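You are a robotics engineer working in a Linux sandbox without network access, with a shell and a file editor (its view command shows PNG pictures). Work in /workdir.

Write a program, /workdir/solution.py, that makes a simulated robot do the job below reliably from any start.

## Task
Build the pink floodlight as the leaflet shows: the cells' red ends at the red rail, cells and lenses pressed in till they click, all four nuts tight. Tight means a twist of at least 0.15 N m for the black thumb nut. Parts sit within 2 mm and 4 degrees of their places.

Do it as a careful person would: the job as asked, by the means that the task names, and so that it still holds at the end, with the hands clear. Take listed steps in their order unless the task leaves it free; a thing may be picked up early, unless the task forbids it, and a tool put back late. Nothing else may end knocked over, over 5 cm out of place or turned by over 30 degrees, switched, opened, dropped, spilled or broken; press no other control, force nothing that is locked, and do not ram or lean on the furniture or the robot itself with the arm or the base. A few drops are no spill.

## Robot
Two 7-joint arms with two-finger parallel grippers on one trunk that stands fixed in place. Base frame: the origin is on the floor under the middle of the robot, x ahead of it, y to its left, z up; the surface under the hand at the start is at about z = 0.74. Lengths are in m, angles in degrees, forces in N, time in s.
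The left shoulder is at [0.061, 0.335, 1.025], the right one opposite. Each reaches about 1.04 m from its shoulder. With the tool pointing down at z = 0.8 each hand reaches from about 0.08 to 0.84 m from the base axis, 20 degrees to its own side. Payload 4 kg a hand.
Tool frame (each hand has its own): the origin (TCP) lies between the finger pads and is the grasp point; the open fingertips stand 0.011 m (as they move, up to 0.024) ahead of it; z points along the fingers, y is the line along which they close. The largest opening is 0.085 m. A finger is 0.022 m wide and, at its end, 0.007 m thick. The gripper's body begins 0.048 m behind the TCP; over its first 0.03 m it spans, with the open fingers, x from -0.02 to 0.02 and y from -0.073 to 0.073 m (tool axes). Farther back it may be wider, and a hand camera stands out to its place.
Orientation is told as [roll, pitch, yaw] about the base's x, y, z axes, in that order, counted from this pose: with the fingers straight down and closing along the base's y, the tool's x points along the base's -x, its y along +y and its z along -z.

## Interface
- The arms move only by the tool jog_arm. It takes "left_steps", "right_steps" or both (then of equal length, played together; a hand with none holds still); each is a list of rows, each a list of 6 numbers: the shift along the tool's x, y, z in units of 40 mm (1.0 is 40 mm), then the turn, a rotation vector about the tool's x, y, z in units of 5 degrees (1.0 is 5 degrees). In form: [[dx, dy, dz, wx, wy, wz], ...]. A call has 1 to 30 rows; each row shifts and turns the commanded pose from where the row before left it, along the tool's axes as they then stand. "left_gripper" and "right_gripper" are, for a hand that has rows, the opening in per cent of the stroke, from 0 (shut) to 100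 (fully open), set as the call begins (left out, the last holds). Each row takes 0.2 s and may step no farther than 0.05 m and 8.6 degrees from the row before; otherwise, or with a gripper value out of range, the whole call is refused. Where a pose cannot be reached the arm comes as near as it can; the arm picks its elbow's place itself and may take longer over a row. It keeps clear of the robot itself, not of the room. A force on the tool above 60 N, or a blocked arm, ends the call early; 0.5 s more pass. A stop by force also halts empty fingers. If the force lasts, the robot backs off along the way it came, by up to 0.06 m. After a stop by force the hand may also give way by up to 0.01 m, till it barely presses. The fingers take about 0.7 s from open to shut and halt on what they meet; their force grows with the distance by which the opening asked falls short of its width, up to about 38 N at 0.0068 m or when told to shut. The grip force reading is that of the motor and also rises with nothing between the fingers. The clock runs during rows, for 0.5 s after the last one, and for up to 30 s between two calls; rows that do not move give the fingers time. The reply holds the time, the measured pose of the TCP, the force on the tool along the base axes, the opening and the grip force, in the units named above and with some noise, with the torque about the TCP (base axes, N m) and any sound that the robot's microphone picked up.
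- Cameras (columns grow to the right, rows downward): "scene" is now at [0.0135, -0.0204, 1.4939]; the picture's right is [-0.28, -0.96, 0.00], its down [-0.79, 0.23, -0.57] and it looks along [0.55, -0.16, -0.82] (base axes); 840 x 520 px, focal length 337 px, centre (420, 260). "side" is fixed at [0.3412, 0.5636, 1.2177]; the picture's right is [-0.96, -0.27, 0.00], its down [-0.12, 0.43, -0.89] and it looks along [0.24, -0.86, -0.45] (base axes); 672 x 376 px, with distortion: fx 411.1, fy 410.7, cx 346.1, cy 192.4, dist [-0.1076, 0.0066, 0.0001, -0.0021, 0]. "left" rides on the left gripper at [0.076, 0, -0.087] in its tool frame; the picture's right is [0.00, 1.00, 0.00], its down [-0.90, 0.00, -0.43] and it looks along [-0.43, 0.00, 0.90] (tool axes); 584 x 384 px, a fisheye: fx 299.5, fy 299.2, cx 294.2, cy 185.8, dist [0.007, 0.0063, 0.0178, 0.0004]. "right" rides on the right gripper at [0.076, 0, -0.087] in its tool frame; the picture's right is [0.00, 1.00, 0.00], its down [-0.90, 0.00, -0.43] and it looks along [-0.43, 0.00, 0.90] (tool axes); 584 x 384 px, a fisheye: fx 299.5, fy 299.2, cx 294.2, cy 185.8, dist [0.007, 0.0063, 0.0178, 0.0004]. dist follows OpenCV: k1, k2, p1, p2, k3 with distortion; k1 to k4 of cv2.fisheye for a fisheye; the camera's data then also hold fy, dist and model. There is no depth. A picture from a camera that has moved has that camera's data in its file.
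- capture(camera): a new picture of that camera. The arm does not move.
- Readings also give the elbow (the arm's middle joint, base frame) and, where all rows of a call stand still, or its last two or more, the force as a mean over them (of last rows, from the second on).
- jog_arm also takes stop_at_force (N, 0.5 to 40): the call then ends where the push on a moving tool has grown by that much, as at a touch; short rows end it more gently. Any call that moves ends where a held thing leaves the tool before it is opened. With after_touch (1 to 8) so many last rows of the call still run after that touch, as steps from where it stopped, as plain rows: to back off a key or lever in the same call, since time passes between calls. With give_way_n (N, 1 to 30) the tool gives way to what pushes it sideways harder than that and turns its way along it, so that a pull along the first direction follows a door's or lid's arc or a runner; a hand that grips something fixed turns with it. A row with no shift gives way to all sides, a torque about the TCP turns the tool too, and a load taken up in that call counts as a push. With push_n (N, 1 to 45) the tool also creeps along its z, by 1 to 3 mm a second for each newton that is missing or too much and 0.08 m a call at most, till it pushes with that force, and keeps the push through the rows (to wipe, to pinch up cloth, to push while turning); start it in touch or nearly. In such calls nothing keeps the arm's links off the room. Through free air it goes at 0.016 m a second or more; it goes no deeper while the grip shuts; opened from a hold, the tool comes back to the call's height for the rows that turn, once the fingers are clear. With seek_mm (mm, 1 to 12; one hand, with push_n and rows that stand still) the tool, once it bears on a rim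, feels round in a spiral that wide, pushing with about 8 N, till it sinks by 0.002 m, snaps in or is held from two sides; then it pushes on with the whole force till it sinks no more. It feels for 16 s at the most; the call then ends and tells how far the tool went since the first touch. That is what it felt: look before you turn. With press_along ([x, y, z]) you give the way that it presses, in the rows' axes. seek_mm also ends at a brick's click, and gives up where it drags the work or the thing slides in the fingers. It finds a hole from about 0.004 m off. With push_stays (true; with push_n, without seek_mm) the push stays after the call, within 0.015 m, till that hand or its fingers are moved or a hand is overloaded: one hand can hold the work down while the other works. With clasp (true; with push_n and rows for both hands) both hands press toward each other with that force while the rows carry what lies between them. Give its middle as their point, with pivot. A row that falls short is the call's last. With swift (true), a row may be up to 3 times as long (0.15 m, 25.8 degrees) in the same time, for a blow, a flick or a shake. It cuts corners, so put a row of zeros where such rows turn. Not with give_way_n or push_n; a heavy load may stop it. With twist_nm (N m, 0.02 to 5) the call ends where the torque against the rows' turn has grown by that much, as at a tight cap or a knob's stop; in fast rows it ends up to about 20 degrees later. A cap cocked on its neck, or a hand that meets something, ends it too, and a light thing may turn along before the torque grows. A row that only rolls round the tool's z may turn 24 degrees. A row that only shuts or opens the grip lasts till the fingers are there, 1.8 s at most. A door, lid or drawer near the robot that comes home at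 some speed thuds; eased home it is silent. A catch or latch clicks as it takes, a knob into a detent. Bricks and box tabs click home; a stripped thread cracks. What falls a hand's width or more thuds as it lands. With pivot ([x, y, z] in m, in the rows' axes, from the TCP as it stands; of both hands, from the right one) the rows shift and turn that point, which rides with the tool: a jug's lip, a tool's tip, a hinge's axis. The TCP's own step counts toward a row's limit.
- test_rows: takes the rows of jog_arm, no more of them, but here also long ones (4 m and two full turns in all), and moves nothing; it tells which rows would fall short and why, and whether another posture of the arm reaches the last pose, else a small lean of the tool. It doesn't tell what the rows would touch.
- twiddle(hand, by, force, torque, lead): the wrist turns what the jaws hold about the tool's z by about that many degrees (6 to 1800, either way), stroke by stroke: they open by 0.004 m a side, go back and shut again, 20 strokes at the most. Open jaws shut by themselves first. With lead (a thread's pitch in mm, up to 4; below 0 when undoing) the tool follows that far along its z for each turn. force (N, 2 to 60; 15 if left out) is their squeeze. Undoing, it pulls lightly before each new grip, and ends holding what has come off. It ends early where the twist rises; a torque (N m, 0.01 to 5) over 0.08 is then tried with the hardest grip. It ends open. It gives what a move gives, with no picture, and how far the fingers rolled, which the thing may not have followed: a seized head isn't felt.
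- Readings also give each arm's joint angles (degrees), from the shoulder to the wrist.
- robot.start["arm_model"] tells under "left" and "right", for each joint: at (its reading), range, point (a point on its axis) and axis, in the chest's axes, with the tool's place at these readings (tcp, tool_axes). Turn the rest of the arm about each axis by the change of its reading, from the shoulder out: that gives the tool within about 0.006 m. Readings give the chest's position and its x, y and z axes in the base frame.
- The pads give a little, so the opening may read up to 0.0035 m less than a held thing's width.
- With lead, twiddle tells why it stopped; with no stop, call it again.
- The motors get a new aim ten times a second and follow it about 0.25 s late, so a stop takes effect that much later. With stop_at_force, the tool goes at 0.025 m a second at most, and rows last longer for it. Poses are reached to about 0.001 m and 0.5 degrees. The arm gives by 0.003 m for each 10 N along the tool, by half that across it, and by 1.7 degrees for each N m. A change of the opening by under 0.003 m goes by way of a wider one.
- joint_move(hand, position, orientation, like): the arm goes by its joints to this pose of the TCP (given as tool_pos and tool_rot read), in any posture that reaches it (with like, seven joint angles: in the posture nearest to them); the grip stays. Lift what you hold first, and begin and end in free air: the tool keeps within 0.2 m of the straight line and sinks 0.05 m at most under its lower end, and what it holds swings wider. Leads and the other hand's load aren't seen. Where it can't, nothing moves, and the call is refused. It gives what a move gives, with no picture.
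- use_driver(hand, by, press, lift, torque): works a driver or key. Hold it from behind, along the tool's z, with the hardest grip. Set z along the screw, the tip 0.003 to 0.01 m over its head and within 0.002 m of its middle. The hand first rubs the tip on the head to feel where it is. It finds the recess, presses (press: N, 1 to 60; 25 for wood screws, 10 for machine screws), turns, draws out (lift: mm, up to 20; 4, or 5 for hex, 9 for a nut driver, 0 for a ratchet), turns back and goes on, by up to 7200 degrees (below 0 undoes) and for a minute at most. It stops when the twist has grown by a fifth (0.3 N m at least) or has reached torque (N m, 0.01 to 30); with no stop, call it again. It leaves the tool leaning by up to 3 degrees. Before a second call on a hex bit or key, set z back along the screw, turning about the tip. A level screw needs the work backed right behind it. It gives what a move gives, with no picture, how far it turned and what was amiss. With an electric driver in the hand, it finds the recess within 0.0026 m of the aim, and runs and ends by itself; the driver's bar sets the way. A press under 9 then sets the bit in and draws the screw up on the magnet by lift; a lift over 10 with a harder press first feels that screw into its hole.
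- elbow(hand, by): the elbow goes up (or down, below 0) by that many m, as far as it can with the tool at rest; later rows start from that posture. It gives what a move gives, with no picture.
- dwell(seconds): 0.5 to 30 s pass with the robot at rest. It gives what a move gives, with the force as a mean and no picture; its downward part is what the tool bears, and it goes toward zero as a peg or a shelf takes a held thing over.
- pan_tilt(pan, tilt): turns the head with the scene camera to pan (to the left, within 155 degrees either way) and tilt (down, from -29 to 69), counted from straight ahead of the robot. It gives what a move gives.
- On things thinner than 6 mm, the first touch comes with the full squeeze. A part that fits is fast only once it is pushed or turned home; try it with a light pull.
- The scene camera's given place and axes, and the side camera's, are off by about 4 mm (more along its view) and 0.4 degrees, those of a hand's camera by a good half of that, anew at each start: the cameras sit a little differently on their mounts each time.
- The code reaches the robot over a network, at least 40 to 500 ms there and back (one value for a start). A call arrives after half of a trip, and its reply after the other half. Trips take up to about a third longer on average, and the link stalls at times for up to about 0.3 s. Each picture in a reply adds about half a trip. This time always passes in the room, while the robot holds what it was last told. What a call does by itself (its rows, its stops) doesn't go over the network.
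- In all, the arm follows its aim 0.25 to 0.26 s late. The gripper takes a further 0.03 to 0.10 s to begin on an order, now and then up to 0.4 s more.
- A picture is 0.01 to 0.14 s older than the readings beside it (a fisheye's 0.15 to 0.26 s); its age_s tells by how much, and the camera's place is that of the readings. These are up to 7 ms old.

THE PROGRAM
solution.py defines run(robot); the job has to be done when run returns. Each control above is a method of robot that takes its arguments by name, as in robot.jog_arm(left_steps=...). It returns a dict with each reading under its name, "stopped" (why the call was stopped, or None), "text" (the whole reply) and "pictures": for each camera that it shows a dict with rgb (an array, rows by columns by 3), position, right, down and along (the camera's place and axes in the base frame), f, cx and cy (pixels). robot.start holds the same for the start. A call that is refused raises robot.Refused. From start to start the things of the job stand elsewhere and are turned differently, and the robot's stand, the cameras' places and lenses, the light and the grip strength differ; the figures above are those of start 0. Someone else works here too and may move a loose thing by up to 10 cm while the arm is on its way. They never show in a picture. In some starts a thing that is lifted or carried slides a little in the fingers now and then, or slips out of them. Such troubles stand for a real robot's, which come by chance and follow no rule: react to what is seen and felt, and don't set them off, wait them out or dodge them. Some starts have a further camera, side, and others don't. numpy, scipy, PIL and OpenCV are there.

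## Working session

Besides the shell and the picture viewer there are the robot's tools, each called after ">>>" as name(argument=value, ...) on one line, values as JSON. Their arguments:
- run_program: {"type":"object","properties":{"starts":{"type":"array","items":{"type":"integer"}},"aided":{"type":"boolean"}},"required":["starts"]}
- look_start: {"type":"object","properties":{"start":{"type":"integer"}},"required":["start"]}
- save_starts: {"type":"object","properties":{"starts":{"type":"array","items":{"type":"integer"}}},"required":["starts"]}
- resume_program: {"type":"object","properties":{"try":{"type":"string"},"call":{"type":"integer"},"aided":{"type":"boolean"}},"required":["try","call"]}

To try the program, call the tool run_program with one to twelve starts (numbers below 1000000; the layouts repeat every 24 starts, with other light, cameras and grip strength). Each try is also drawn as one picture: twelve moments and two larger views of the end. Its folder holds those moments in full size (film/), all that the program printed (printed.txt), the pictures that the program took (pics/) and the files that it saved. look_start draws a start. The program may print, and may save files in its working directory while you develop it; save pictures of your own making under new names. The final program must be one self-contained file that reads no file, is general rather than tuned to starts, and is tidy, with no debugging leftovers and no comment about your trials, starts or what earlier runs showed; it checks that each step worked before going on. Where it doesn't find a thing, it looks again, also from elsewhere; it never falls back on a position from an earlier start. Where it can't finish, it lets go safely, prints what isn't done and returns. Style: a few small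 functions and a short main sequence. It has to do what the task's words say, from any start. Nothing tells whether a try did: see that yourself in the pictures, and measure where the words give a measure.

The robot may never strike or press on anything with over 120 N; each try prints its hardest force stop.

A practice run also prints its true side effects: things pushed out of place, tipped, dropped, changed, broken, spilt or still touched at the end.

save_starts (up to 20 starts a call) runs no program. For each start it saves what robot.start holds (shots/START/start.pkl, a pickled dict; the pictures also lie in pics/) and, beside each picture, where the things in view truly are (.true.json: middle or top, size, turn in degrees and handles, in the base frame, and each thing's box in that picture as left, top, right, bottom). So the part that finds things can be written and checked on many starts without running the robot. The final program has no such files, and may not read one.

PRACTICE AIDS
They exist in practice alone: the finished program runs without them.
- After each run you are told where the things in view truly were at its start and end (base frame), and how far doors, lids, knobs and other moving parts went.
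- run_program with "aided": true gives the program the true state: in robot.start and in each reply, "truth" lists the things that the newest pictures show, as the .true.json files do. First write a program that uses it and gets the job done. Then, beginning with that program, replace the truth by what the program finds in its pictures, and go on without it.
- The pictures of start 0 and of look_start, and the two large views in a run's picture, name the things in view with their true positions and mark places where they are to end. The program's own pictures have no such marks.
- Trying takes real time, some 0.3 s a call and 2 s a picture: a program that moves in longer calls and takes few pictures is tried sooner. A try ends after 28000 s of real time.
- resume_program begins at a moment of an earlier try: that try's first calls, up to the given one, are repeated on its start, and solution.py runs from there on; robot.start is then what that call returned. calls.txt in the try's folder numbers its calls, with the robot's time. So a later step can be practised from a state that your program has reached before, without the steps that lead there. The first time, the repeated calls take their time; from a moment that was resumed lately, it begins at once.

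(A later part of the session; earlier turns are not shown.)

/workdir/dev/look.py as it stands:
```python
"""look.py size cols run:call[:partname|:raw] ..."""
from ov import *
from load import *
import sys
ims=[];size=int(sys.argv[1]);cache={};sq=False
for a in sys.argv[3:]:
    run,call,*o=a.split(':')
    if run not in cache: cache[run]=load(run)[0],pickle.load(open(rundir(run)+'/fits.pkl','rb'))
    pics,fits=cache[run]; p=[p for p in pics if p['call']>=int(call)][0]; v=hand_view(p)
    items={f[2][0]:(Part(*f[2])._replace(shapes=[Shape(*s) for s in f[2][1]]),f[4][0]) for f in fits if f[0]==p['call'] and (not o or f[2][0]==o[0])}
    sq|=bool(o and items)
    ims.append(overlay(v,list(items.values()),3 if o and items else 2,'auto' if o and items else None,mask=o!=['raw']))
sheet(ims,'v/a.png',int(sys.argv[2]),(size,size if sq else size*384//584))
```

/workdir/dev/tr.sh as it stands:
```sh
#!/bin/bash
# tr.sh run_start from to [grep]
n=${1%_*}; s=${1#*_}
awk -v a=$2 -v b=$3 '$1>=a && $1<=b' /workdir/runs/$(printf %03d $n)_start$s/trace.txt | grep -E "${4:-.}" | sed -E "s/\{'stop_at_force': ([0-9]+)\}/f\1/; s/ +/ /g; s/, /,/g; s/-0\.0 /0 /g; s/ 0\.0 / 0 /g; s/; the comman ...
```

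>>> run_program(starts=[108,120,132,144,156,112,113,114,115,116,117,118])

```text
start 108: the program ran to its end; ended at 1064 s after 591 calls; force stops 0; side effects: none; picture: runs/047_start108/film.png
truly, at the start (base frame, m): floodlight case middle [0.754, -0.193, 0.775], turned -90.0 degrees; lamp board middle [0.644, -0.431, 0.748], turned -75.0 degrees; pink filter middle [0.795, -0.419, 0.746], turned -95.0 degrees; front frame middle [0.794, 0.032, 0.751], turned -90.0 degrees; lithium cell middle [0.57, 0.163, 0.749], turned -52.0 degrees; lithium cell middle [0.553, -0.003, 0.749], turned 55.0 degrees; lithium cell middle [0.67, -0.045, 0.749], turned 56.0 degrees; lamp lens middle [0.504, -0.098, 0.749], turned -94.0 degrees; lamp lens middle [0.56, -0.083, 0.749], turned -162.0 degrees; lamp lens middle [0.564, -0.175, 0.749], turned -81.0 degrees; lamp lens middle [0.622, -0.059, 0.749], turned 117.0 degrees; lamp lens middle [0.59, -0.124, 0.749], turned -80.0 degrees; lamp lens middle [0.658, -0.104, 0.749], turned -95.0 degrees; black thumb nut middle [0.539, -0.214, 0.748], turned -111.0 degrees; black thumb nut middle [0.554, -0.319, 0.748], turned 21.0 degrees; black thumb nut middle [0.603, -0.256, 0.748], turned -101.0 degrees
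truly, at the end (base frame, m): floodlight case middle [0.756, -0.192, 0.775], turned -88.0 degrees; lamp board middle [0.757, -0.192, 0.776], turned 92.0 degrees; pink filter middle [0.757, -0.191, 0.796], turned -88.0 degrees; front frame middle [0.756, -0.191, 0.807], turned -88.0 degrees; lithium cell middle [0.756, -0.192, 0.757], turned -88.0 degrees; lithium cell middle [0.755, -0.154, 0.757], turned -88.0 degrees; lithium cell middle [0.758, -0.229, 0.757], turned -88.0 degrees; lamp lens middle [0.734, -0.233, 0.779], turned -89.0 degrees; lamp lens middle [0.733, -0.193, 0.779], turned 170.0 degrees; lamp lens middle [0.732, -0.153, 0.779], turned -114.0 degrees; lamp lens middle [0.779, -0.151, 0.779], turned 89.0 degrees; lamp lens middle [0.782, -0.231, 0.779], turned -105.0 degrees; lamp lens middle [0.781, -0.191, 0.779], turned -109.0 degrees; black thumb nut middle [0.795, -0.104, 0.809], turned 179.0 degrees; black thumb nut middle [0.711, -0.107, 0.809], turned -5.0 degrees; black thumb nut middle [0.801, -0.276, 0.809], turned -123.0 degrees
589 The floodlight is built.
real 2306 cpu 29

start 120: the program ran to its end; ended at 1011 s after 565 calls; force stops 0; side effects: none; picture: runs/047_start120/film.png
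truly, at the start (base frame, m): floodlight case middle [0.683, -0.193, 0.775], turned -90.0 degrees; lamp board middle [0.528, -0.495, 0.748], turned 178.0 degrees; pink filter middle [0.72, -0.426, 0.746], turned -92.0 degrees; front frame middle [0.711, 0.03, 0.751], turned -86.0 degrees; lithium cell middle [0.483, 0.124, 0.749], turned -128.0 degrees; lithium cell middle [0.582, 0.067, 0.759], turned 91.0 degrees; lithium cell middle [0.49, 0.013, 0.749], turned 53.0 degrees; lamp lens middle [0.492, -0.092, 0.749], turned 11.0 degrees; lamp lens middle [0.471, -0.289, 0.749], turned -162.0 degrees; lamp lens middle [0.472, -0.186, 0.749], turned -113.0 degrees; lamp lens middle [0.557, -0.064, 0.749], turned -95.0 degrees; lamp lens middle [0.547, -0.123, 0.749], turned 150.0 degrees; lamp lens middle [0.578, -0.223, 0.749], turned -78.0 degrees; black thumb nut middle [0.485, -0.238, 0.748], turned -116.0 degrees; black thumb nut middle [0.479, -0.351, 0.748], turned -104.0 degrees; black thumb nut middle [0.622, -0.337, 0.748], turned -64.0 degrees
truly, at the end (base frame, m): floodlight case middle [0.686, -0.194, 0.775], turned -89.0 degrees; lamp board middle [0.687, -0.193, 0.776], turned -89.0 degrees; pink filter middle [0.687, -0.193, 0.796], turned 91.0 degrees; front frame middle [0.686, -0.193, 0.807], turned -89.0 degrees; lithium cell middle [0.686, -0.194, 0.757], turned -89.0 degrees; lithium cell middle [0.686, -0.156, 0.757], turned -89.0 degrees; lithium cell middle [0.687, -0.232, 0.757], turned -89.0 degrees; lamp lens middle [0.662, -0.154, 0.779], turned -19.0 degrees; lamp lens middle [0.663, -0.194, 0.779], turned 141.0 degrees; lamp lens middle [0.711, -0.233, 0.779], turned -125.0 degrees; lamp lens middle [0.663, -0.234, 0.779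], turned -151.0 degrees; lamp lens middle [0.711, -0.193, 0.779], turned 66.0 degrees; lamp lens middle [0.71, -0.153, 0.779], turned -94.0 degrees; black thumb nut middle [0.646, -0.28, 0.809], turned -149.0 degrees; black thumb nut middle [0.643, -0.108, 0.809], turned -120.0 degrees; black thumb nut middle [0.727, -0.107, 0.809], turned -94.0 degrees
563 The floodlight is built.
real 2288 cpu 27

start 132: the program ran to its end; ended at 1108 s after 631 calls; force stops 0; side effects: none; picture: runs/047_start132/film.png
truly, at the start (base frame, m): floodlight case middle [0.754, -0.193, 0.775], turned -90.0 degrees; lamp board middle [0.644, -0.431, 0.748], turned -75.0 degrees; pink filter middle [0.795, -0.419, 0.746], turned -95.0 degrees; front frame middle [0.794, 0.032, 0.751], turned -90.0 degrees; lithium cell middle [0.57, 0.163, 0.749], turned -52.0 degrees; lithium cell middle [0.553, -0.003, 0.749], turned 55.0 degrees; lithium cell middle [0.67, -0.045, 0.749], turned 56.0 degrees; lamp lens middle [0.504, -0.098, 0.749], turned -94.0 degrees; lamp lens middle [0.56, -0.083, 0.749], turned -162.0 degrees; lamp lens middle [0.564, -0.175, 0.749], turned -81.0 degrees; lamp lens middle [0.622, -0.059, 0.749], turned 117.0 degrees; lamp lens middle [0.59, -0.124, 0.749], turned -80.0 degrees; lamp lens middle [0.658, -0.104, 0.749], turned -95.0 degrees; black thumb nut middle [0.539, -0.214, 0.748], turned -111.0 degrees; black thumb nut middle [0.554, -0.319, 0.748], turned 21.0 degrees; black thumb nut middle [0.603, -0.256, 0.748], turned -101.0 degrees
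truly, at the end (base frame, m): floodlight case middle [0.757, -0.192, 0.775], turned -89.0 degrees; lamp board middle [0.757, -0.192, 0.776], turned 92.0 degrees; pink filter middle [0.757, -0.192, 0.796], turned -88.0 degrees; front frame middle [0.756, -0.191, 0.807], turned -89.0 degrees; lithium cell middle [0.757, -0.192, 0.757], turned -89.0 degrees; lithium cell middle [0.756, -0.154, 0.757], turned -89.0 degrees; lithium cell middle [0.758, -0.23, 0.757], turned -89.0 degrees; lamp lens middle [0.734, -0.233, 0.779], turned -68.0 degrees; lamp lens middle [0.732, -0.153, 0.779], turned 173.0 degrees; lamp lens middle [0.78, -0.152, 0.779], turned -94.0 degrees; lamp lens middle [0.782, -0.231, 0.779], turned 101.0 degrees; lamp lens middle [0.733, -0.193, 0.779], turned -96.0 degrees; lamp lens middle [0.781, -0.192, 0.779], turned -109.0 degrees; black thumb nut middle [0.797, -0.105, 0.809], turned -48.0 degrees; black thumb nut middle [0.713, -0.107, 0.809], turned -11.0 degrees; black thumb nut middle [0.801, -0.277, 0.809], turned -125.0 degrees
439 the nut has shifted in the fingers; trying again
629 The floodlight is built.
real 2309 cpu 31

start 144: the program ran to its end; ended at 1225 s after 639 calls; force stops 0; side effects: none; picture: runs/047_start144/film.png
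truly, at the start (base frame, m): floodlight case middle [0.683, -0.193, 0.775], turned -90.0 degrees; lamp board middle [0.528, -0.495, 0.748], turned 178.0 degrees; pink filter middle [0.72, -0.426, 0.746], turned -92.0 degrees; front frame middle [0.711, 0.03, 0.751], turned -86.0 degrees; lithium cell middle [0.483, 0.124, 0.749], turned -128.0 degrees; lithium cell middle [0.582, 0.067, 0.759], turned 91.0 degrees; lithium cell middle [0.49, 0.013, 0.749], turned 53.0 degrees; lamp lens middle [0.492, -0.092, 0.749], turned 11.0 degrees; lamp lens middle [0.471, -0.289, 0.749], turned -162.0 degrees; lamp lens middle [0.472, -0.186, 0.749], turned -113.0 degrees; lamp lens middle [0.557, -0.064, 0.749], turned -95.0 degrees; lamp lens middle [0.547, -0.123, 0.749], turned 150.0 degrees; lamp lens middle [0.578, -0.223, 0.749], turned -78.0 degrees; black thumb nut middle [0.485, -0.238, 0.748], turned -116.0 degrees; black thumb nut middle [0.479, -0.351, 0.748], turned -104.0 degrees; black thumb nut middle [0.622, -0.337, 0.748], turned -64.0 degrees
truly, at the end (base frame, m): floodlight case middle [0.685, -0.192, 0.775], turned -88.0 degrees; lamp board middle [0.686, -0.193, 0.776], turned -88.0 degrees; pink filter middle [0.685, -0.192, 0.796], turned 93.0 degrees; front frame middle [0.684, -0.192, 0.807], turned -88.0 degrees; lithium cell middle [0.685, -0.192, 0.757], turned -88.0 degrees; lithium cell middle [0.684, -0.154, 0.757], turned -88.0 degrees; lithium cell middle [0.687, -0.23, 0.757], turned -88.0 degrees; lamp lens middle [0.662, -0.194, 0.779], turned -9.0 degrees; lamp lens middle [0.71, -0.192, 0.779], turned -169.0 degrees; lamp lens middle [0.66, -0.154, 0.779], turned -111.0 degrees; lamp lens middle [0.663, -0.234, 0.779], turned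 -121.0 degrees; lamp lens middle [0.711, -0.232, 0.779], turned 93.0 degrees; lamp lens middle [0.708, -0.152, 0.779], turned -91.0 degrees; black thumb nut middle [0.73, -0.277, 0.809], turned -169.0 degrees; black thumb nut middle [0.64, -0.108, 0.809], turned -119.0 degrees; black thumb nut middle [0.646, -0.28, 0.809], turned -87.0 degrees
201 the lens has shifted in the fingers; trying again
637 The floodlight is built.
real 2464 cpu 30

start 156: the program ran to its end; ended at 1340 s after 642 calls; force stops 0; side effects: none; picture: runs/047_start156/film.png
truly, at the start (base frame, m): floodlight case middle [0.754, -0.193, 0.775], turned -90.0 degrees; lamp board middle [0.644, -0.431, 0.748], turned -75.0 degrees; pink filter middle [0.795, -0.419, 0.746], turned -95.0 degrees; front frame middle [0.794, 0.032, 0.751], turned -90.0 degrees; lithium cell middle [0.57, 0.163, 0.749], turned -52.0 degrees; lithium cell middle [0.553, -0.003, 0.749], turned 55.0 degrees; lithium cell middle [0.67, -0.045, 0.749], turned 56.0 degrees; lamp lens middle [0.504, -0.098, 0.749], turned -94.0 degrees; lamp lens middle [0.56, -0.083, 0.749], turned -162.0 degrees; lamp lens middle [0.564, -0.175, 0.749], turned -81.0 degrees; lamp lens middle [0.622, -0.059, 0.749], turned 117.0 degrees; lamp lens middle [0.59, -0.124, 0.749], turned -80.0 degrees; lamp lens middle [0.658, -0.104, 0.749], turned -95.0 degrees; black thumb nut middle [0.539, -0.214, 0.748], turned -111.0 degrees; black thumb nut middle [0.554, -0.319, 0.748], turned 21.0 degrees; black thumb nut middle [0.603, -0.256, 0.748], turned -101.0 degrees
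truly, at the end (base frame, m): floodlight case middle [0.756, -0.194, 0.775], turned -90.0 degrees; lamp board middle [0.756, -0.194, 0.776], turned 90.0 degrees; pink filter middle [0.756, -0.194, 0.796], turned -90.0 degrees; front frame middle [0.755, -0.193, 0.807], turned -90.0 degrees; lithium cell middle [0.756, -0.194, 0.758], turned -90.0 degrees; lithium cell middle [0.756, -0.156, 0.757], turned -90.0 degrees; lithium cell middle [0.756, -0.232, 0.757], turned -90.0 degrees; lamp lens middle [0.732, -0.234, 0.779], turned -103.0 degrees; lamp lens middle [0.78, -0.234, 0.779], turned 173.0 degrees; lamp lens middle [0.732, -0.194, 0.779], turned -101.0 degrees; lamp lens middle [0.78, -0.154, 0.779], turned 87.0 degrees; lamp lens middle [0.732, -0.154, 0.779], turned -109.0 degrees; lamp lens middle [0.78, -0.194, 0.779], turned -109.0 degrees; black thumb nut middle [0.714, -0.28, 0.809], turned -141.0 degrees; black thumb nut middle [0.714, -0.108, 0.809], turned -8.0 degrees; black thumb nut middle [0.798, -0.108, 0.809], turned -106.0 degrees
385 the nut has shifted in the fingers; trying again
640 The floodlight is built.
real 2649 cpu 33

start 112: the program ran to its end; ended at 1282 s after 664 calls; force stops 0; side effects: none; picture: runs/047_start112/film.png
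truly, at the start (base frame, m): floodlight case middle [0.683, -0.123, 0.775], turned -90.0 degrees; lamp board middle [0.577, -0.43, 0.748], turned -43.0 degrees; pink filter middle [0.723, -0.348, 0.746], turned -90.0 degrees; front frame middle [0.723, 0.123, 0.751], turned -83.0 degrees; lithium cell middle [0.52, 0.208, 0.749], turned -53.0 degrees; lithium cell middle [0.484, 0.091, 0.749], turned 42.0 degrees; lithium cell middle [0.58, 0.1, 0.759], turned -96.0 degrees; lamp lens middle [0.477, -0.01, 0.749], turned -60.0 degrees; lamp lens middle [0.456, -0.059, 0.749], turned 145.0 degrees; lamp lens middle [0.468, -0.167, 0.749], turned -104.0 degrees; lamp lens middle [0.586, 0.002, 0.749], turned -58.0 degrees; lamp lens middle [0.532, -0.053, 0.749], turned -79.0 degrees; lamp lens middle [0.512, -0.143, 0.749], turned -72.0 degrees; black thumb nut middle [0.523, -0.322, 0.748], turned 6.0 degrees; black thumb nut middle [0.532, -0.222, 0.748], turned 121.0 degrees; black thumb nut middle [0.55, -0.172, 0.748], turned -75.0 degrees
truly, at the end (base frame, m): floodlight case middle [0.685, -0.122, 0.775], turned -89.0 degrees; lamp board middle [0.685, -0.122, 0.776], turned 91.0 degrees; pink filter middle [0.685, -0.123, 0.796], turned 91.0 degrees; front frame middle [0.684, -0.122, 0.807], turned -89.0 degrees; lithium cell middle [0.686, -0.16, 0.757], turned 91.0 degrees; lithium cell middle [0.684, -0.084, 0.757], turned -89.0 degrees; lithium cell middle [0.685, -0.122, 0.757], turned -89.0 degrees; lamp lens middle [0.709, -0.081, 0.779], turned -137.0 degrees; lamp lens middle [0.662, -0.162, 0.779], turned 135.0 degrees; lamp lens middle [0.709, -0.121, 0.779], turned -129.0 degrees; lamp lens middle [0.71, -0.161, 0.779], turned -122.0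 degrees; lamp lens middle [0.661, -0.122, 0.779], turned -159.0 degrees; lamp lens middle [0.661, -0.082, 0.779], turned -87.0 degrees; black thumb nut middle [0.641, -0.037, 0.809], turned -5.0 degrees; black thumb nut middle [0.725, -0.035, 0.809], turned 113.0 degrees; black thumb nut middle [0.729, -0.207, 0.809], turned -90.0 degrees
190 the lens is no longer where it was; trying again
449 the nut has shifted in the fingers; trying again
662 The floodlight is built.
real 2451 cpu 32

start 113: the program ran to its end; ended at 349 s after 192 calls; force stops 0; side effects: none; picture: runs/047_start113/film.png
truly, at the start (base frame, m): floodlight case middle [0.683, -0.052, 0.775], turned -90.0 degrees; lamp board middle [0.567, -0.318, 0.748], turned -84.0 degrees; pink filter middle [0.717, -0.294, 0.746], turned -86.0 degrees; front frame middle [0.723, 0.173, 0.751], turned -90.0 degrees; lithium cell middle [0.559, 0.296, 0.749], turned -161.0 degrees; lithium cell middle [0.486, 0.219, 0.749], turned 154.0 degrees; lithium cell middle [0.51, 0.117, 0.749], turned -168.0 degrees; lamp lens middle [0.449, 0.07, 0.749], turned -116.0 degrees; lamp lens middle [0.479, 0.032, 0.749], turned -87.0 degrees; lamp lens middle [0.463, -0.026, 0.749], turned 22.0 degrees; lamp lens middle [0.594, 0.063, 0.749], turned 48.0 degrees; lamp lens middle [0.513, -0.005, 0.749], turned -78.0 degrees; lamp lens middle [0.589, -0.139, 0.749], turned -94.0 degrees; black thumb nut middle [0.491, -0.072, 0.748], turned 61.0 degrees; black thumb nut middle [0.461, -0.123, 0.748], turned -170.0 degrees; black thumb nut middle [0.53, -0.114, 0.748], turned -86.0 degrees
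truly, at the end (base frame, m): floodlight case middle [0.683, -0.052, 0.775], turned -90.0 degrees; lamp board middle [0.567, -0.318, 0.748], turned -84.0 degrees; pink filter middle [0.717, -0.294, 0.746], turned -86.0 degrees; front frame middle [0.723, 0.173, 0.751], turned -90.0 degrees; lithium cell middle [0.559, 0.296, 0.749], turned -161.0 degrees; lithium cell middle [0.683, -0.09, 0.757], turned -90.0 degrees; lithium cell middle [0.586, 0.058, 0.749], turned 14.0 degrees; lamp lens middle [0.449, 0.07, 0.749], turned -116.0 degrees; lamp lens middle [0.479, 0.032, 0.749], turned -87.0 degrees; lamp lens middle [0.463, -0.026, 0.749], turned 22.0 degrees; lamp lens middle [0.616, 0.062, 0.749], turned 78.0 degrees; lamp lens middle [0.513, -0.005, 0.749], turned -78.0 degrees; lamp lens middle [0.589, -0.139, 0.749], turned -94.0 degrees; black thumb nut middle [0.491, -0.072, 0.748], turned 61.0 degrees; black thumb nut middle [0.461, -0.123, 0.748], turned -170.0 degrees; black thumb nut middle [0.53, -0.114, 0.748], turned -86.0 degrees
71 the cell is no longer where it was; trying again
87 a finger met something beside the cell; trying again
103 a finger met something beside the cell; trying again
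119 a finger met something beside the cell; trying again
135 a finger met something beside the cell; trying again
151 a finger met something beside the cell; trying again
167 a finger met something beside the cell; trying again
183 a finger met something beside the cell; trying again
183 Stopped: a cell could not be fitted
188 Not done: 2 x cell to fit, 1 x board to fit, 6 x lens to fit, 1 x filter to fit, 1 x frame to fit, 4 x nut to fit, 4 x nut to tighten
real 611 cpu 31

start 114: the program ran to its end; ended at 1207 s after 617 calls; force stops 0; side effects: none; picture: runs/047_start114/film.png
truly, at the start (base frame, m): floodlight case middle [0.719, -0.158, 0.775], turned -90.0 degrees; lamp board middle [0.546, -0.436, 0.748], turned 60.0 degrees; pink filter middle [0.759, -0.383, 0.746], turned -90.0 degrees; front frame middle [0.759, 0.067, 0.751], turned -90.0 degrees; lithium cell middle [0.598, 0.19, 0.754], turned 0.0 degrees; lithium cell middle [0.611, 0.098, 0.759], turned 93.0 degrees; lithium cell middle [0.555, 0.032, 0.749], turned 15.0 degrees; lamp lens middle [0.556, -0.056, 0.749], turned -144.0 degrees; lamp lens middle [0.505, -0.044, 0.749], turned -120.0 degrees; lamp lens middle [0.543, -0.178, 0.749], turned -77.0 degrees; lamp lens middle [0.606, -0.039, 0.749], turned 15.0 degrees; lamp lens middle [0.511, -0.143, 0.749], turned -15.0 degrees; lamp lens middle [0.612, -0.271, 0.749], turned -86.0 degrees; black thumb nut middle [0.517, -0.248, 0.748], turned -76.0 degrees; black thumb nut middle [0.499, -0.34, 0.748], turned 5.0 degrees; black thumb nut middle [0.582, -0.207, 0.748], turned -116.0 degrees
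truly, at the end (base frame, m): floodlight case middle [0.721, -0.157, 0.775], turned -89.0 degrees; lamp board middle [0.721, -0.158, 0.776], turned 91.0 degrees; pink filter middle [0.721, -0.157, 0.796], turned 91.0 degrees; front frame middle [0.72, -0.156, 0.807], turned -89.0 degrees; lithium cell middle [0.721, -0.157, 0.757], turned -90.0 degrees; lithium cell middle [0.72, -0.119, 0.757], turned -89.0 degrees; lithium cell middle [0.722, -0.195, 0.757], turned -89.0 degrees; lamp lens middle [0.697, -0.118, 0.779], turned 144.0 degrees; lamp lens middle [0.697, -0.158, 0.779], turned -149.0 degrees; lamp lens middle [0.745, -0.117, 0.779], turned -78.0 degrees; lamp lens middle [0.745, -0.157, 0.779], turned -40.0 degrees; lamp lens middle [0.746, -0.197, 0.779], turned -44.0 degrees; lamp lens middle [0.698, -0.198, 0.779], turned -101.0 degrees; black thumb nut middle [0.68, -0.244, 0.809], turned -110.0 degrees; black thumb nut middle [0.678, -0.072, 0.809], turned -3.0 degrees; black thumb nut middle [0.764, -0.243, 0.809], turned -146.0 degrees
95 the cell is no longer where it was; trying again
405 the nut has shifted in the fingers; trying again
615 The floodlight is built.
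real 2411 cpu 33

start 115: the program ran to its end; ended at 1250 s after 626 calls; force stops 0; side effects: none; picture: runs/047_start115/film.png
truly, at the start (base frame, m): floodlight case middle [0.683, -0.123, 0.775], turned -90.0 degrees; lamp board middle [0.547, -0.427, 0.748], turned -79.0 degrees; pink filter middle [0.723, -0.348, 0.746], turned -90.0 degrees; front frame middle [0.712, 0.11, 0.751], turned -85.0 degrees; lithium cell middle [0.614, 0.287, 0.749], turned -120.0 degrees; lithium cell middle [0.493, 0.064, 0.749], turned -157.0 degrees; lithium cell middle [0.583, 0.085, 0.759], turned -90.0 degrees; lamp lens middle [0.457, 0.004, 0.749], turned 28.0 degrees; lamp lens middle [0.461, -0.065, 0.749], turned -108.0 degrees; lamp lens middle [0.492, -0.1, 0.749], turned -86.0 degrees; lamp lens middle [0.531, -0.021, 0.749], turned -44.0 degrees; lamp lens middle [0.56, -0.05, 0.749], turned 171.0 degrees; lamp lens middle [0.605, -0.179, 0.749], turned -119.0 degrees; black thumb nut middle [0.457, -0.187, 0.748], turned -102.0 degrees; black thumb nut middle [0.501, -0.255, 0.748], turned 25.0 degrees; black thumb nut middle [0.512, -0.173, 0.748], turned -59.0 degrees
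truly, at the end (base frame, m): floodlight case middle [0.686, -0.127, 0.775], turned -90.0 degrees; lamp board middle [0.686, -0.128, 0.776], turned 90.0 degrees; pink filter middle [0.686, -0.128, 0.796], turned 90.0 degrees; front frame middle [0.685, -0.126, 0.807], turned -90.0 degrees; lithium cell middle [0.686, -0.089, 0.757], turned -90.0 degrees; lithium cell middle [0.686, -0.165, 0.757], turned -90.0 degrees; lithium cell middle [0.686, -0.127, 0.757], turned -90.0 degrees; lamp lens middle [0.662, -0.128, 0.779], turned 26.0 degrees; lamp lens middle [0.71, -0.088, 0.779], turned -121.0 degrees; lamp lens middle [0.662, -0.088, 0.779], turned -113.0 degrees; lamp lens middle [0.71, -0.168, 0.779], turned -72.0 degrees; lamp lens middle [0.71, -0.128, 0.779], turned 126.0 degrees; lamp lens middle [0.662, -0.168, 0.779], turned -125.0 degrees; black thumb nut middle [0.644, -0.041, 0.809], turned -80.0 degrees; black thumb nut middle [0.644, -0.213, 0.809], turned 13.0 degrees; black thumb nut middle [0.728, -0.213, 0.809], turned -65.0 degrees
437 the nut has shifted in the fingers; trying again
624 The floodlight is built.
real 2526 cpu 30

start 116: the program ran to its end; ended at 368 s after 220 calls; force stops 0; side effects: none; picture: runs/047_start116/film.png
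truly, at the start (base frame, m): floodlight case middle [0.719, -0.087, 0.775], turned -90.0 degrees; lamp board middle [0.603, -0.347, 0.748], turned -76.0 degrees; pink filter middle [0.767, -0.326, 0.746], turned -97.0 degrees; front frame middle [0.759, 0.138, 0.751], turned -90.0 degrees; lithium cell middle [0.624, 0.266, 0.749], turned -43.0 degrees; lithium cell middle [0.513, 0.185, 0.749], turned 66.0 degrees; lithium cell middle [0.613, 0.124, 0.759], turned -91.0 degrees; lamp lens middle [0.507, 0.039, 0.749], turned -35.0 degrees; lamp lens middle [0.565, 0.054, 0.749], turned -89.0 degrees; lamp lens middle [0.499, -0.189, 0.749], turned -111.0 degrees; lamp lens middle [0.64, 0.049, 0.749], turned -65.0 degrees; lamp lens middle [0.565, -0.026, 0.749], turned -109.0 degrees; lamp lens middle [0.616, -0.116, 0.749], turned -102.0 degrees; black thumb nut middle [0.54, -0.105, 0.748], turned -84.0 degrees; black thumb nut middle [0.499, -0.258, 0.748], turned 70.0 degrees; black thumb nut middle [0.563, -0.157, 0.748], turned -78.0 degrees
truly, at the end (base frame, m): floodlight case middle [0.718, -0.087, 0.775], turned -90.0 degrees; lamp board middle [0.603, -0.347, 0.748], turned -76.0 degrees; pink filter middle [0.767, -0.326, 0.746], turned -97.0 degrees; front frame middle [0.762, 0.136, 0.751], turned -90.0 degrees; lithium cell middle [0.692, 0.141, 0.749], turned -178.0 degrees; lithium cell middle [0.718, -0.125, 0.757], turned -90.0 degrees; lithium cell middle [0.613, 0.124, 0.759], turned -91.0 degrees; lamp lens middle [0.507, 0.039, 0.749], turned -35.0 degrees; lamp lens middle [0.565, 0.054, 0.749], turned -89.0 degrees; lamp lens middle [0.499, -0.189, 0.749], turned -111.0 degrees; lamp lens middle [0.64, 0.049, 0.749], turned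 -65.0 degrees; lamp lens middle [0.565, -0.026, 0.749], turned -109.0 degrees; lamp lens middle [0.616, -0.116, 0.749], turned -102.0 degrees; black thumb nut middle [0.54, -0.105, 0.748], turned -84.0 degrees; black thumb nut middle [0.499, -0.258, 0.748], turned 70.0 degrees; black thumb nut middle [0.563, -0.157, 0.748], turned -78.0 degrees
51 a part slipped out of the left hand; trying again
99 a finger met something beside the cell; trying again
115 a finger met something beside the cell; trying again
131 a finger met something beside the cell; trying again
147 a finger met something beside the cell; trying again
163 a finger met something beside the cell; trying again
179 a finger met something beside the cell; trying again
195 a finger met something beside the cell; trying again
211 a finger met something beside the cell; trying again
211 Stopped: a cell could not be fitted
216 Not done: 2 x cell to fit, 1 x board to fit, 6 x lens to fit, 1 x filter to fit, 1 x frame to fit, 4 x nut to fit, 4 x nut to tighten
real 670 cpu 37

start 117: the program ran to its end; ended at 1134 s after 573 calls; force stops 0; side effects: none; picture: runs/047_start117/film.png
truly, at the start (base frame, m): floodlight case middle [0.683, -0.052, 0.775], turned -90.0 degrees; lamp board middle [0.571, -0.314, 0.748], turned -88.0 degrees; pink filter middle [0.726, -0.292, 0.746], turned -95.0 degrees; front frame middle [0.723, 0.173, 0.751], turned -90.0 degrees; lithium cell middle [0.612, 0.299, 0.749], turned 104.0 degrees; lithium cell middle [0.486, 0.051, 0.749], turned -130.0 degrees; lithium cell middle [0.596, 0.159, 0.759], turned -81.0 degrees; lamp lens middle [0.487, 0.139, 0.749], turned -53.0 degrees; lamp lens middle [0.544, 0.098, 0.749], turned 21.0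 degrees; lamp lens middle [0.466, -0.023, 0.749], turned 55.0 degrees; lamp lens middle [0.582, 0.063, 0.749], turned 16.0 degrees; lamp lens middle [0.528, -0.006, 0.749], turned -99.0 degrees; lamp lens middle [0.56, -0.05, 0.749], turned -112.0 degrees; black thumb nut middle [0.495, -0.117, 0.748], turned -89.0 degrees; black thumb nut middle [0.48, -0.18, 0.748], turned -92.0 degrees; black thumb nut middle [0.616, -0.18, 0.748], turned -100.0 degrees
truly, at the end (base frame, m): floodlight case middle [0.683, -0.055, 0.775], turned -89.0 degrees; lamp board middle [0.684, -0.054, 0.776], turned -89.0 degrees; pink filter middle [0.684, -0.054, 0.796], turned -89.0 degrees; front frame middle [0.683, -0.054, 0.807], turned -89.0 degrees; lithium cell middle [0.684, -0.093, 0.757], turned -90.0 degrees; lithium cell middle [0.683, -0.016, 0.757], turned -90.0 degrees; lithium cell middle [0.683, -0.054, 0.757], turned -90.0 degrees; lamp lens middle [0.66, -0.095, 0.779], turned -95.0 degrees; lamp lens middle [0.66, -0.055, 0.779], turned -22.0 degrees; lamp lens middle [0.708, -0.054, 0.779], turned 13.0 degrees; lamp lens middle [0.659, -0.015, 0.779], turned 5.0 degrees; lamp lens middle [0.708, -0.094, 0.779], turned -139.0 degrees; lamp lens middle [0.707, -0.014, 0.779], turned -143.0 degrees; black thumb nut middle [0.642, -0.141, 0.809], turned -114.0 degrees; black thumb nut middle [0.641, 0.031, 0.809], turned -101.0 degrees; black thumb nut middle [0.725, 0.032, 0.809], turned -96.0 degrees
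571 The floodlight is built.
real 2344 cpu 27

start 118: the program ran to its end; ended at 385 s after 202 calls; force stops 0; side effects: none; picture: runs/047_start118/film.png
truly, at the start (base frame, m): floodlight case middle [0.683, -0.123, 0.775], turned -90.0 degrees; lamp board middle [0.572, -0.378, 0.748], turned -90.0 degrees; pink filter middle [0.723, -0.352, 0.746], turned -90.0 degrees; front frame middle [0.727, 0.095, 0.751], turned -87.0 degrees; lithium cell middle [0.611, 0.268, 0.749], turned 160.0 degrees; lithium cell middle [0.48, 0.167, 0.749], turned -118.0 degrees; lithium cell middle [0.516, 0.086, 0.754], turned -80.0 degrees; lamp lens middle [0.443, 0.021, 0.749], turned -85.0 degrees; lamp lens middle [0.487, -0.051, 0.749], turned -95.0 degrees; lamp lens middle [0.462, -0.105, 0.749], turned 15.0 degrees; lamp lens middle [0.576, -0.025, 0.749], turned -110.0 degrees; lamp lens middle [0.53, -0.075, 0.749], turned -93.0 degrees; lamp lens middle [0.56, -0.108, 0.749], turned -107.0 degrees; black thumb nut middle [0.481, -0.175, 0.748], turned -84.0 degrees; black thumb nut middle [0.628, -0.275, 0.748], turned -60.0 degrees; black thumb nut middle [0.551, -0.171, 0.748], turned -90.0 degrees
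truly, at the end (base frame, m): floodlight case middle [0.682, -0.125, 0.775], turned -90.0 degrees; lamp board middle [0.572, -0.378, 0.748], turned -90.0 degrees; pink filter middle [0.723, -0.352, 0.746], turned -90.0 degrees; front frame middle [0.727, 0.095, 0.751], turned -87.0 degrees; lithium cell middle [0.682, -0.163, 0.757], turned -90.0 degrees; lithium cell middle [0.682, -0.087, 0.757], turned -90.0 degrees; lithium cell middle [0.526, 0.089, 0.749], turned 157.0 degrees; lamp lens middle [0.443, 0.021, 0.749], turned -85.0 degrees; lamp lens middle [0.487, -0.051, 0.749], turned -95.0 degrees; lamp lens middle [0.462, -0.105, 0.749], turned 15.0 degrees; lamp lens middle [0.576, -0.025, 0.749], turned -110.0 degrees; lamp lens middle [0.53, -0.075, 0.749], turned -93.0 degrees; lamp lens middle [0.56, -0.108, 0.749], turned -107.0 degrees; black thumb nut middle [0.481, -0.175, 0.748], turned -84.0 degrees; black thumb nut middle [0.628, -0.275, 0.748], turned -60.0 degrees; black thumb nut middle [0.551, -0.171, 0.748], turned -90.0 degrees
95 the cell is no longer where it was; trying again
109 a finger met something beside the cell; trying again
123 a finger met something beside the cell; trying again
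137 a finger met something beside the cell; trying again
151 a finger met something beside the cell; trying again
165 a finger met something beside the cell; trying again
179 a finger met something beside the cell; trying again
193 a finger met something beside the cell; trying again
193 Stopped: a cell could not be fitted
198 Not done: 1 x cell to fit, 1 x board to fit, 6 x lens to fit, 1 x filter to fit, 1 x frame to fit, 4 x nut to fit, 4 x nut to tighten
real 646 cpu 34
```

```bash
cd /workdir && cp -r src src_047; dev/tr.sh 47_113 72 104 | grep -v recognise_fallen | cut -c1-150; dev/tr.sh 47_116 90 116 | grep -v recognise_fallen| cut -c1-150; dev/tr.sh 47_118 100 124 | grep -v recognise_fallen| cut -c1-150; cd dev; python t60.py 047; grep -h TIGHTEN ../runs/047_start1{08,20,32,44,56}/trace.txt | cut -c1-120
```

```text
 74 fit track case 683.4 -52.2 740.1 | 0 0 0 q 0.74 d [0. 0.1 0.1] 
 81 fit examine cell 585.8 58.4 740.8 | 0 -0.9 -75.8 q 0.84 d [ 0.1 -0.1 0.8] 
 81 fit examine cell 585.9 58.7 740.0 | 0 0.0 -75.7 q 0.88 d [0.1 0.2 0. ] 
 85 fit take cell 585.7 58.2 740.0 | 0 0 -75.8 q 0.89 d [-0.2 -0.5 0. ] 
 87 jog r t 162.4 f5 [0.5863,0.0584,0.7814] [0.0,0.0,104.2] F [-0.1,0.8,0.4] M 0.01 g 0.0302 STOP
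 87 PRINT a finger met something beside the cell; trying again
 90 fit track case 683.8 -52.2 740.0 | 0 0 0 q 0.82 d [ 0.4 -0.1 0. ] 
 97 fit examine cell 585.7 58.2 741.3 | 0 -0.3 -75.7 q 0.83 d [ 0. -0. 1.3] 
 97 fit examine cell 585.8 58.7 740.1 | 0 0.0 -75.6 q 0.85 d [0.1 0.5 0.1] 
101 fit take cell 585.6 58.5 740.1 | 0 0.0 -75.9 q 0.91 d [-0.1 -0.2 0. ] 
103 jog r t 191.2 f5 [0.5869,0.0587,0.7814] [0.0,0.1,104.4] F [0.0,0.3,0.5] M -0.01 g 0.0295 STOP
103 PRINT a finger met something beside the cell; trying again
 95 fit examine cell 691.8 141.2 740.3 | 0 -0.2 -87.7 q 0.97 d [0. 0.2 0.3] 
 95 fit examine cell 691.9 141.2 740.0 | 0 0.0 -87.7 q 0.95 d [ 0. -0. 0.] 
 97 fit take cell 691.7 141.4 740.0 | 0 0 -87.8 q 0.98 d [-0.2 0.2 -0. ] 
 99 jog l t 174.8 f5 [0.6922,0.1471,0.7851] [-0.3,14.9,92.2] F [-0.1,-0.1,0.3] M 0 g 0.0301 STOP
 99 PRINT a finger met something beside the cell; trying again
104 fit track case 717.9 -87.5 740.0 | 0 0 0 q 0.78 d [-0.7 0.1 -0. ] 
111 fit examine cell 691.7 140.7 742.1 | 0 -0.4 -87.8 q 0.91 d [ 0. -0.2 2.1] 
111 fit examine cell 691.8 141.1 740.1 | 0 0.0 -87.6 q 0.88 d [0.2 0.4 0.1] 
113 fit take cell 691.7 141.0 740.1 | 0 0 -87.9 q 0.92 d [-0.1 -0.1 -0. ] 
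115 jog l t 200.7 f5 [0.6921,0.1463,0.7853] [-0.4,15.0,92.3] F [0.5,0.7,0.0] M -0.03 g 0.0295 STOP
115 PRINT a finger met something beside the cell; trying again
105 fit examine cell 524.6 90.3 741.1 | 0 0.2 66.6 q 0.88 d [0.3 0.6 1.1] 
105 fit examine cell 524.6 89.8 740.0 | 0 0.0 66.6 q 0.88 d [-0. -0.4 0. ] 
107 fit take cell 524.7 90.1 740.1 | 0 0.0 66.6 q 0.93 d [0.1 0.3 0. ] 
109 jog r t 215.8 f5 [0.5249,0.0901,0.7734] [0.0,0.0,-113.4] F [-0.1,-0.9,1.6] M -0.01 g 0.03 STOP
109 PRINT a finger met something beside the cell; trying again
112 fit track case 682.3 -125.2 740.0 | 0 0 -0.2 q 0.88 d [ 0.2 -0.3 0. ] 
119 fit examine cell 524.9 90.5 741.1 | 0 0.4 66.6 q 0.90 d [0.3 0.6 1.1] 
119 fit examine cell 524.9 90.1 740.1 | 0 0.0 66.6 q 0.89 d [ 0. -0.4 0.1] 
121 fit take cell 524.7 90.2 740.1 | 0 0.0 66.5 q 0.95 d [-0.3 0.1 0. ] 
123 jog r t 241.6 f5 [0.5254,0.0901,0.7734] [0.0,0.1,-113.5] F [-1.4,-0.9,-0.3] M 0.04 g 0.0294 STOP
123 PRINT a finger met something beside the cell; trying again
047_start108 nearest cameras 88 mm at 522  max lateral 0.21 at 566
047_start112 nearest cameras 126 mm at 610  max lateral 0.20 at 637
047_start113 nearest cameras 9000 mm at 0  max lateral 0.00 at 0
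047_start114 nearest cameras 127 mm at 567  max lateral 0.16 at 530
047_start115 nearest cameras 127 mm at 575  max lateral 0.11 at 541
047_start116 nearest cameras 9000 mm at 0  max lateral 0.00 at 0
047_start117 nearest cameras 130 mm at 526  max lateral 0.21 at 546
047_start118 nearest cameras 9000 mm at 0  max lateral 0.00 at 0
047_start120 nearest cameras 89 mm at 516  max lateral 0.19 at 539
047_start132 nearest cameras 93 mm at 568  max lateral 0.32 at 584
047_start144 nearest cameras 89 mm at 579  max lateral 0.15 at 543
047_start156 nearest cameras 90 mm at 589  max lateral 0.20 at 544
[0.06324555 0.13438738 0.21646996 0.31780497]
494 TIGHTEN right True grip 23.9 gap 0.0233 16 15 16 21 15 28 25 38
501 TIGHTEN left True grip 24.1 gap 0.0233 10 13 19 24 25 29
544 TIGHTEN right True grip 24.4 gap 0.0246 10 13 18 26 24 26
556 TIGHTEN left False grip 23.6 gap 0.0232 6 1 -1 4 1 -1 -2 5 2 3 3
566 TIGHTEN left True grip 23.6 gap 0.0231 14 16 18 24 25 27
476 TIGHTEN right True grip 21.3 gap 0.023 12 4 19 18 18 21 31 27
483 TIGHTEN left True grip 21.3 gap 0.0234 16 7 22 22 21 34
526 TIGHTEN right True grip 20.5 gap 0.0231 14 22 13 27 32 30
530 TIGHTEN left False grip 20.9 gap 0.0234 1 4 1
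540 TIGHTEN left True grip 20.9 gap 0.0234 14 9 19 18 29 29
537 TIGHTEN right True grip 28.2 gap 0.0232 3 5 5 10 10 9 20 14 13 24 37
544 TIGHTEN left True grip 28.4 gap 0.0231 13 16 20 22 29 31
584 TIGHTEN right True grip 28.3 gap 0.0236 17 22 37
596 TIGHTEN left False grip 28.5 gap 0.0233 2 2 5 2 -3 3 0 5 0 0 1
606 TIGHTEN left True grip 28.9 gap 0.023 11 11 18 24 25 41
539 TIGHTEN right True grip 21.0 gap 0.0231 15 9 16 26 17 26 35
549 TIGHTEN left True grip 21.5 gap 0.0231 0 13 2 3 19 12 23 29 26
591 TIGHTEN right True grip 20.7 gap 0.0233 7 14 24 23 30
604 TIGHTEN left False grip 21.2 gap 0.0233 -4 5 0 0 -1 -1 3 3 1 1 -3 -3
614 TIGHTEN left True grip 21.3 gap 0.0233 10 17 13 27 22 26
546 TIGHTEN right True grip 26.5 gap 0.0234 18 15 11 16 25 32
556 TIGHTEN left True grip 26.3 gap 0.0233 8 7 7 16 19 18 25 24 32
597 TIGHTEN right True grip 26.9 gap 0.0244 16 17 24 34
607 TIGHTEN left False grip 26.6 gap 0.0231 -1 3 3 1 1 2 -1 0 2
617 TIGHTEN left True grip 26.2 gap 0.0232 14 17 15 17 31 36
```

```bash
cd /workdir && PYTHONPATH=dev python dev/look.py 600 3 47_113:81:raw 47_116:93:raw 47_118:103:raw 47_113:83:raw 47_116:95:raw 47_118:105:raw 47_113:85:raw 47_116:97:raw 47_118:107:raw
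```

```text
Traceback (most recent call last):
  File "/workdir/dev/look.py", line 2, in <module>
    from ov import *
  File "/workdir/dev/ov.py", line 1, in <module>
    from sol import *
  File "/workdir/dev/sol.py", line 12, in <module>
    import cv2
ModuleNotFoundError: No module named 'cv2'
```

View /workdir/v/a.png

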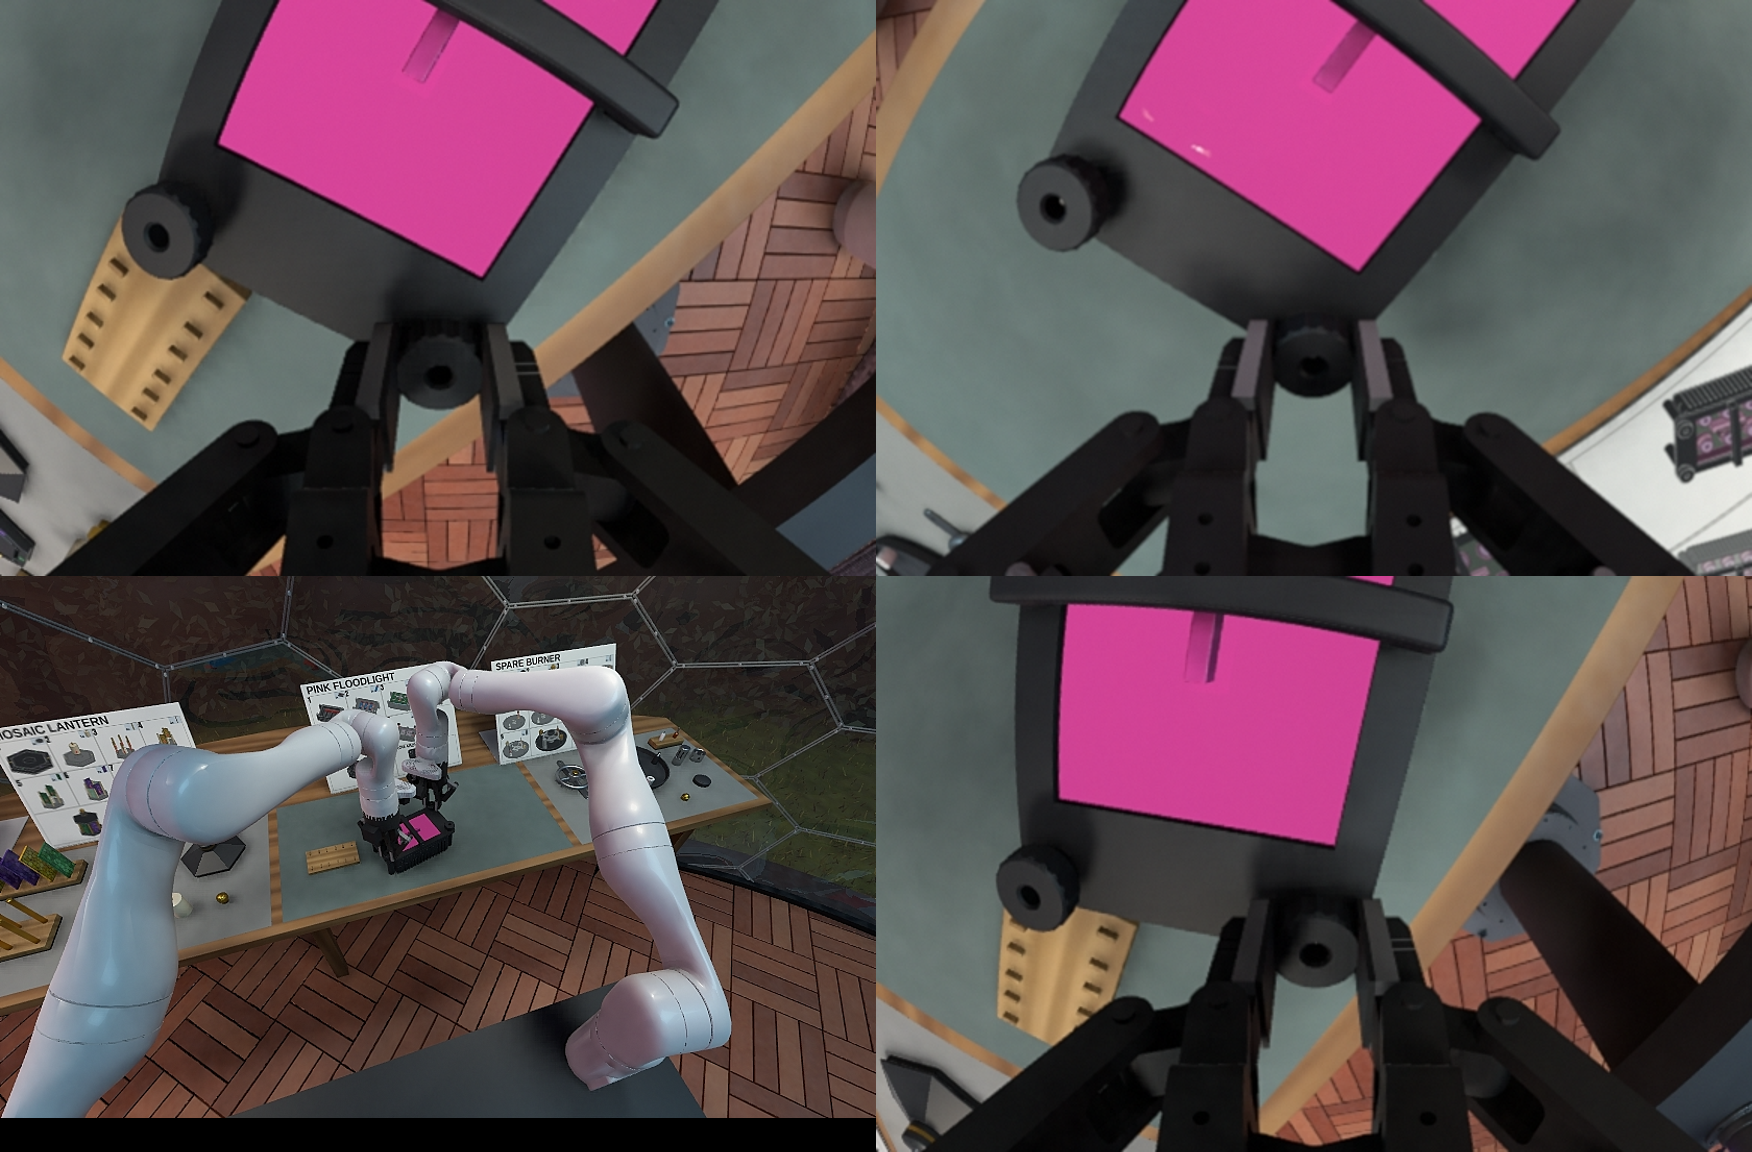

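```bash
cd /workdir && python dev/look.py 600 3 47_113:81:raw 47_116:95:raw 47_118:105:raw 47_113:85:raw 47_116:97:raw 47_118:107:raw
```

```text
(no output)
```

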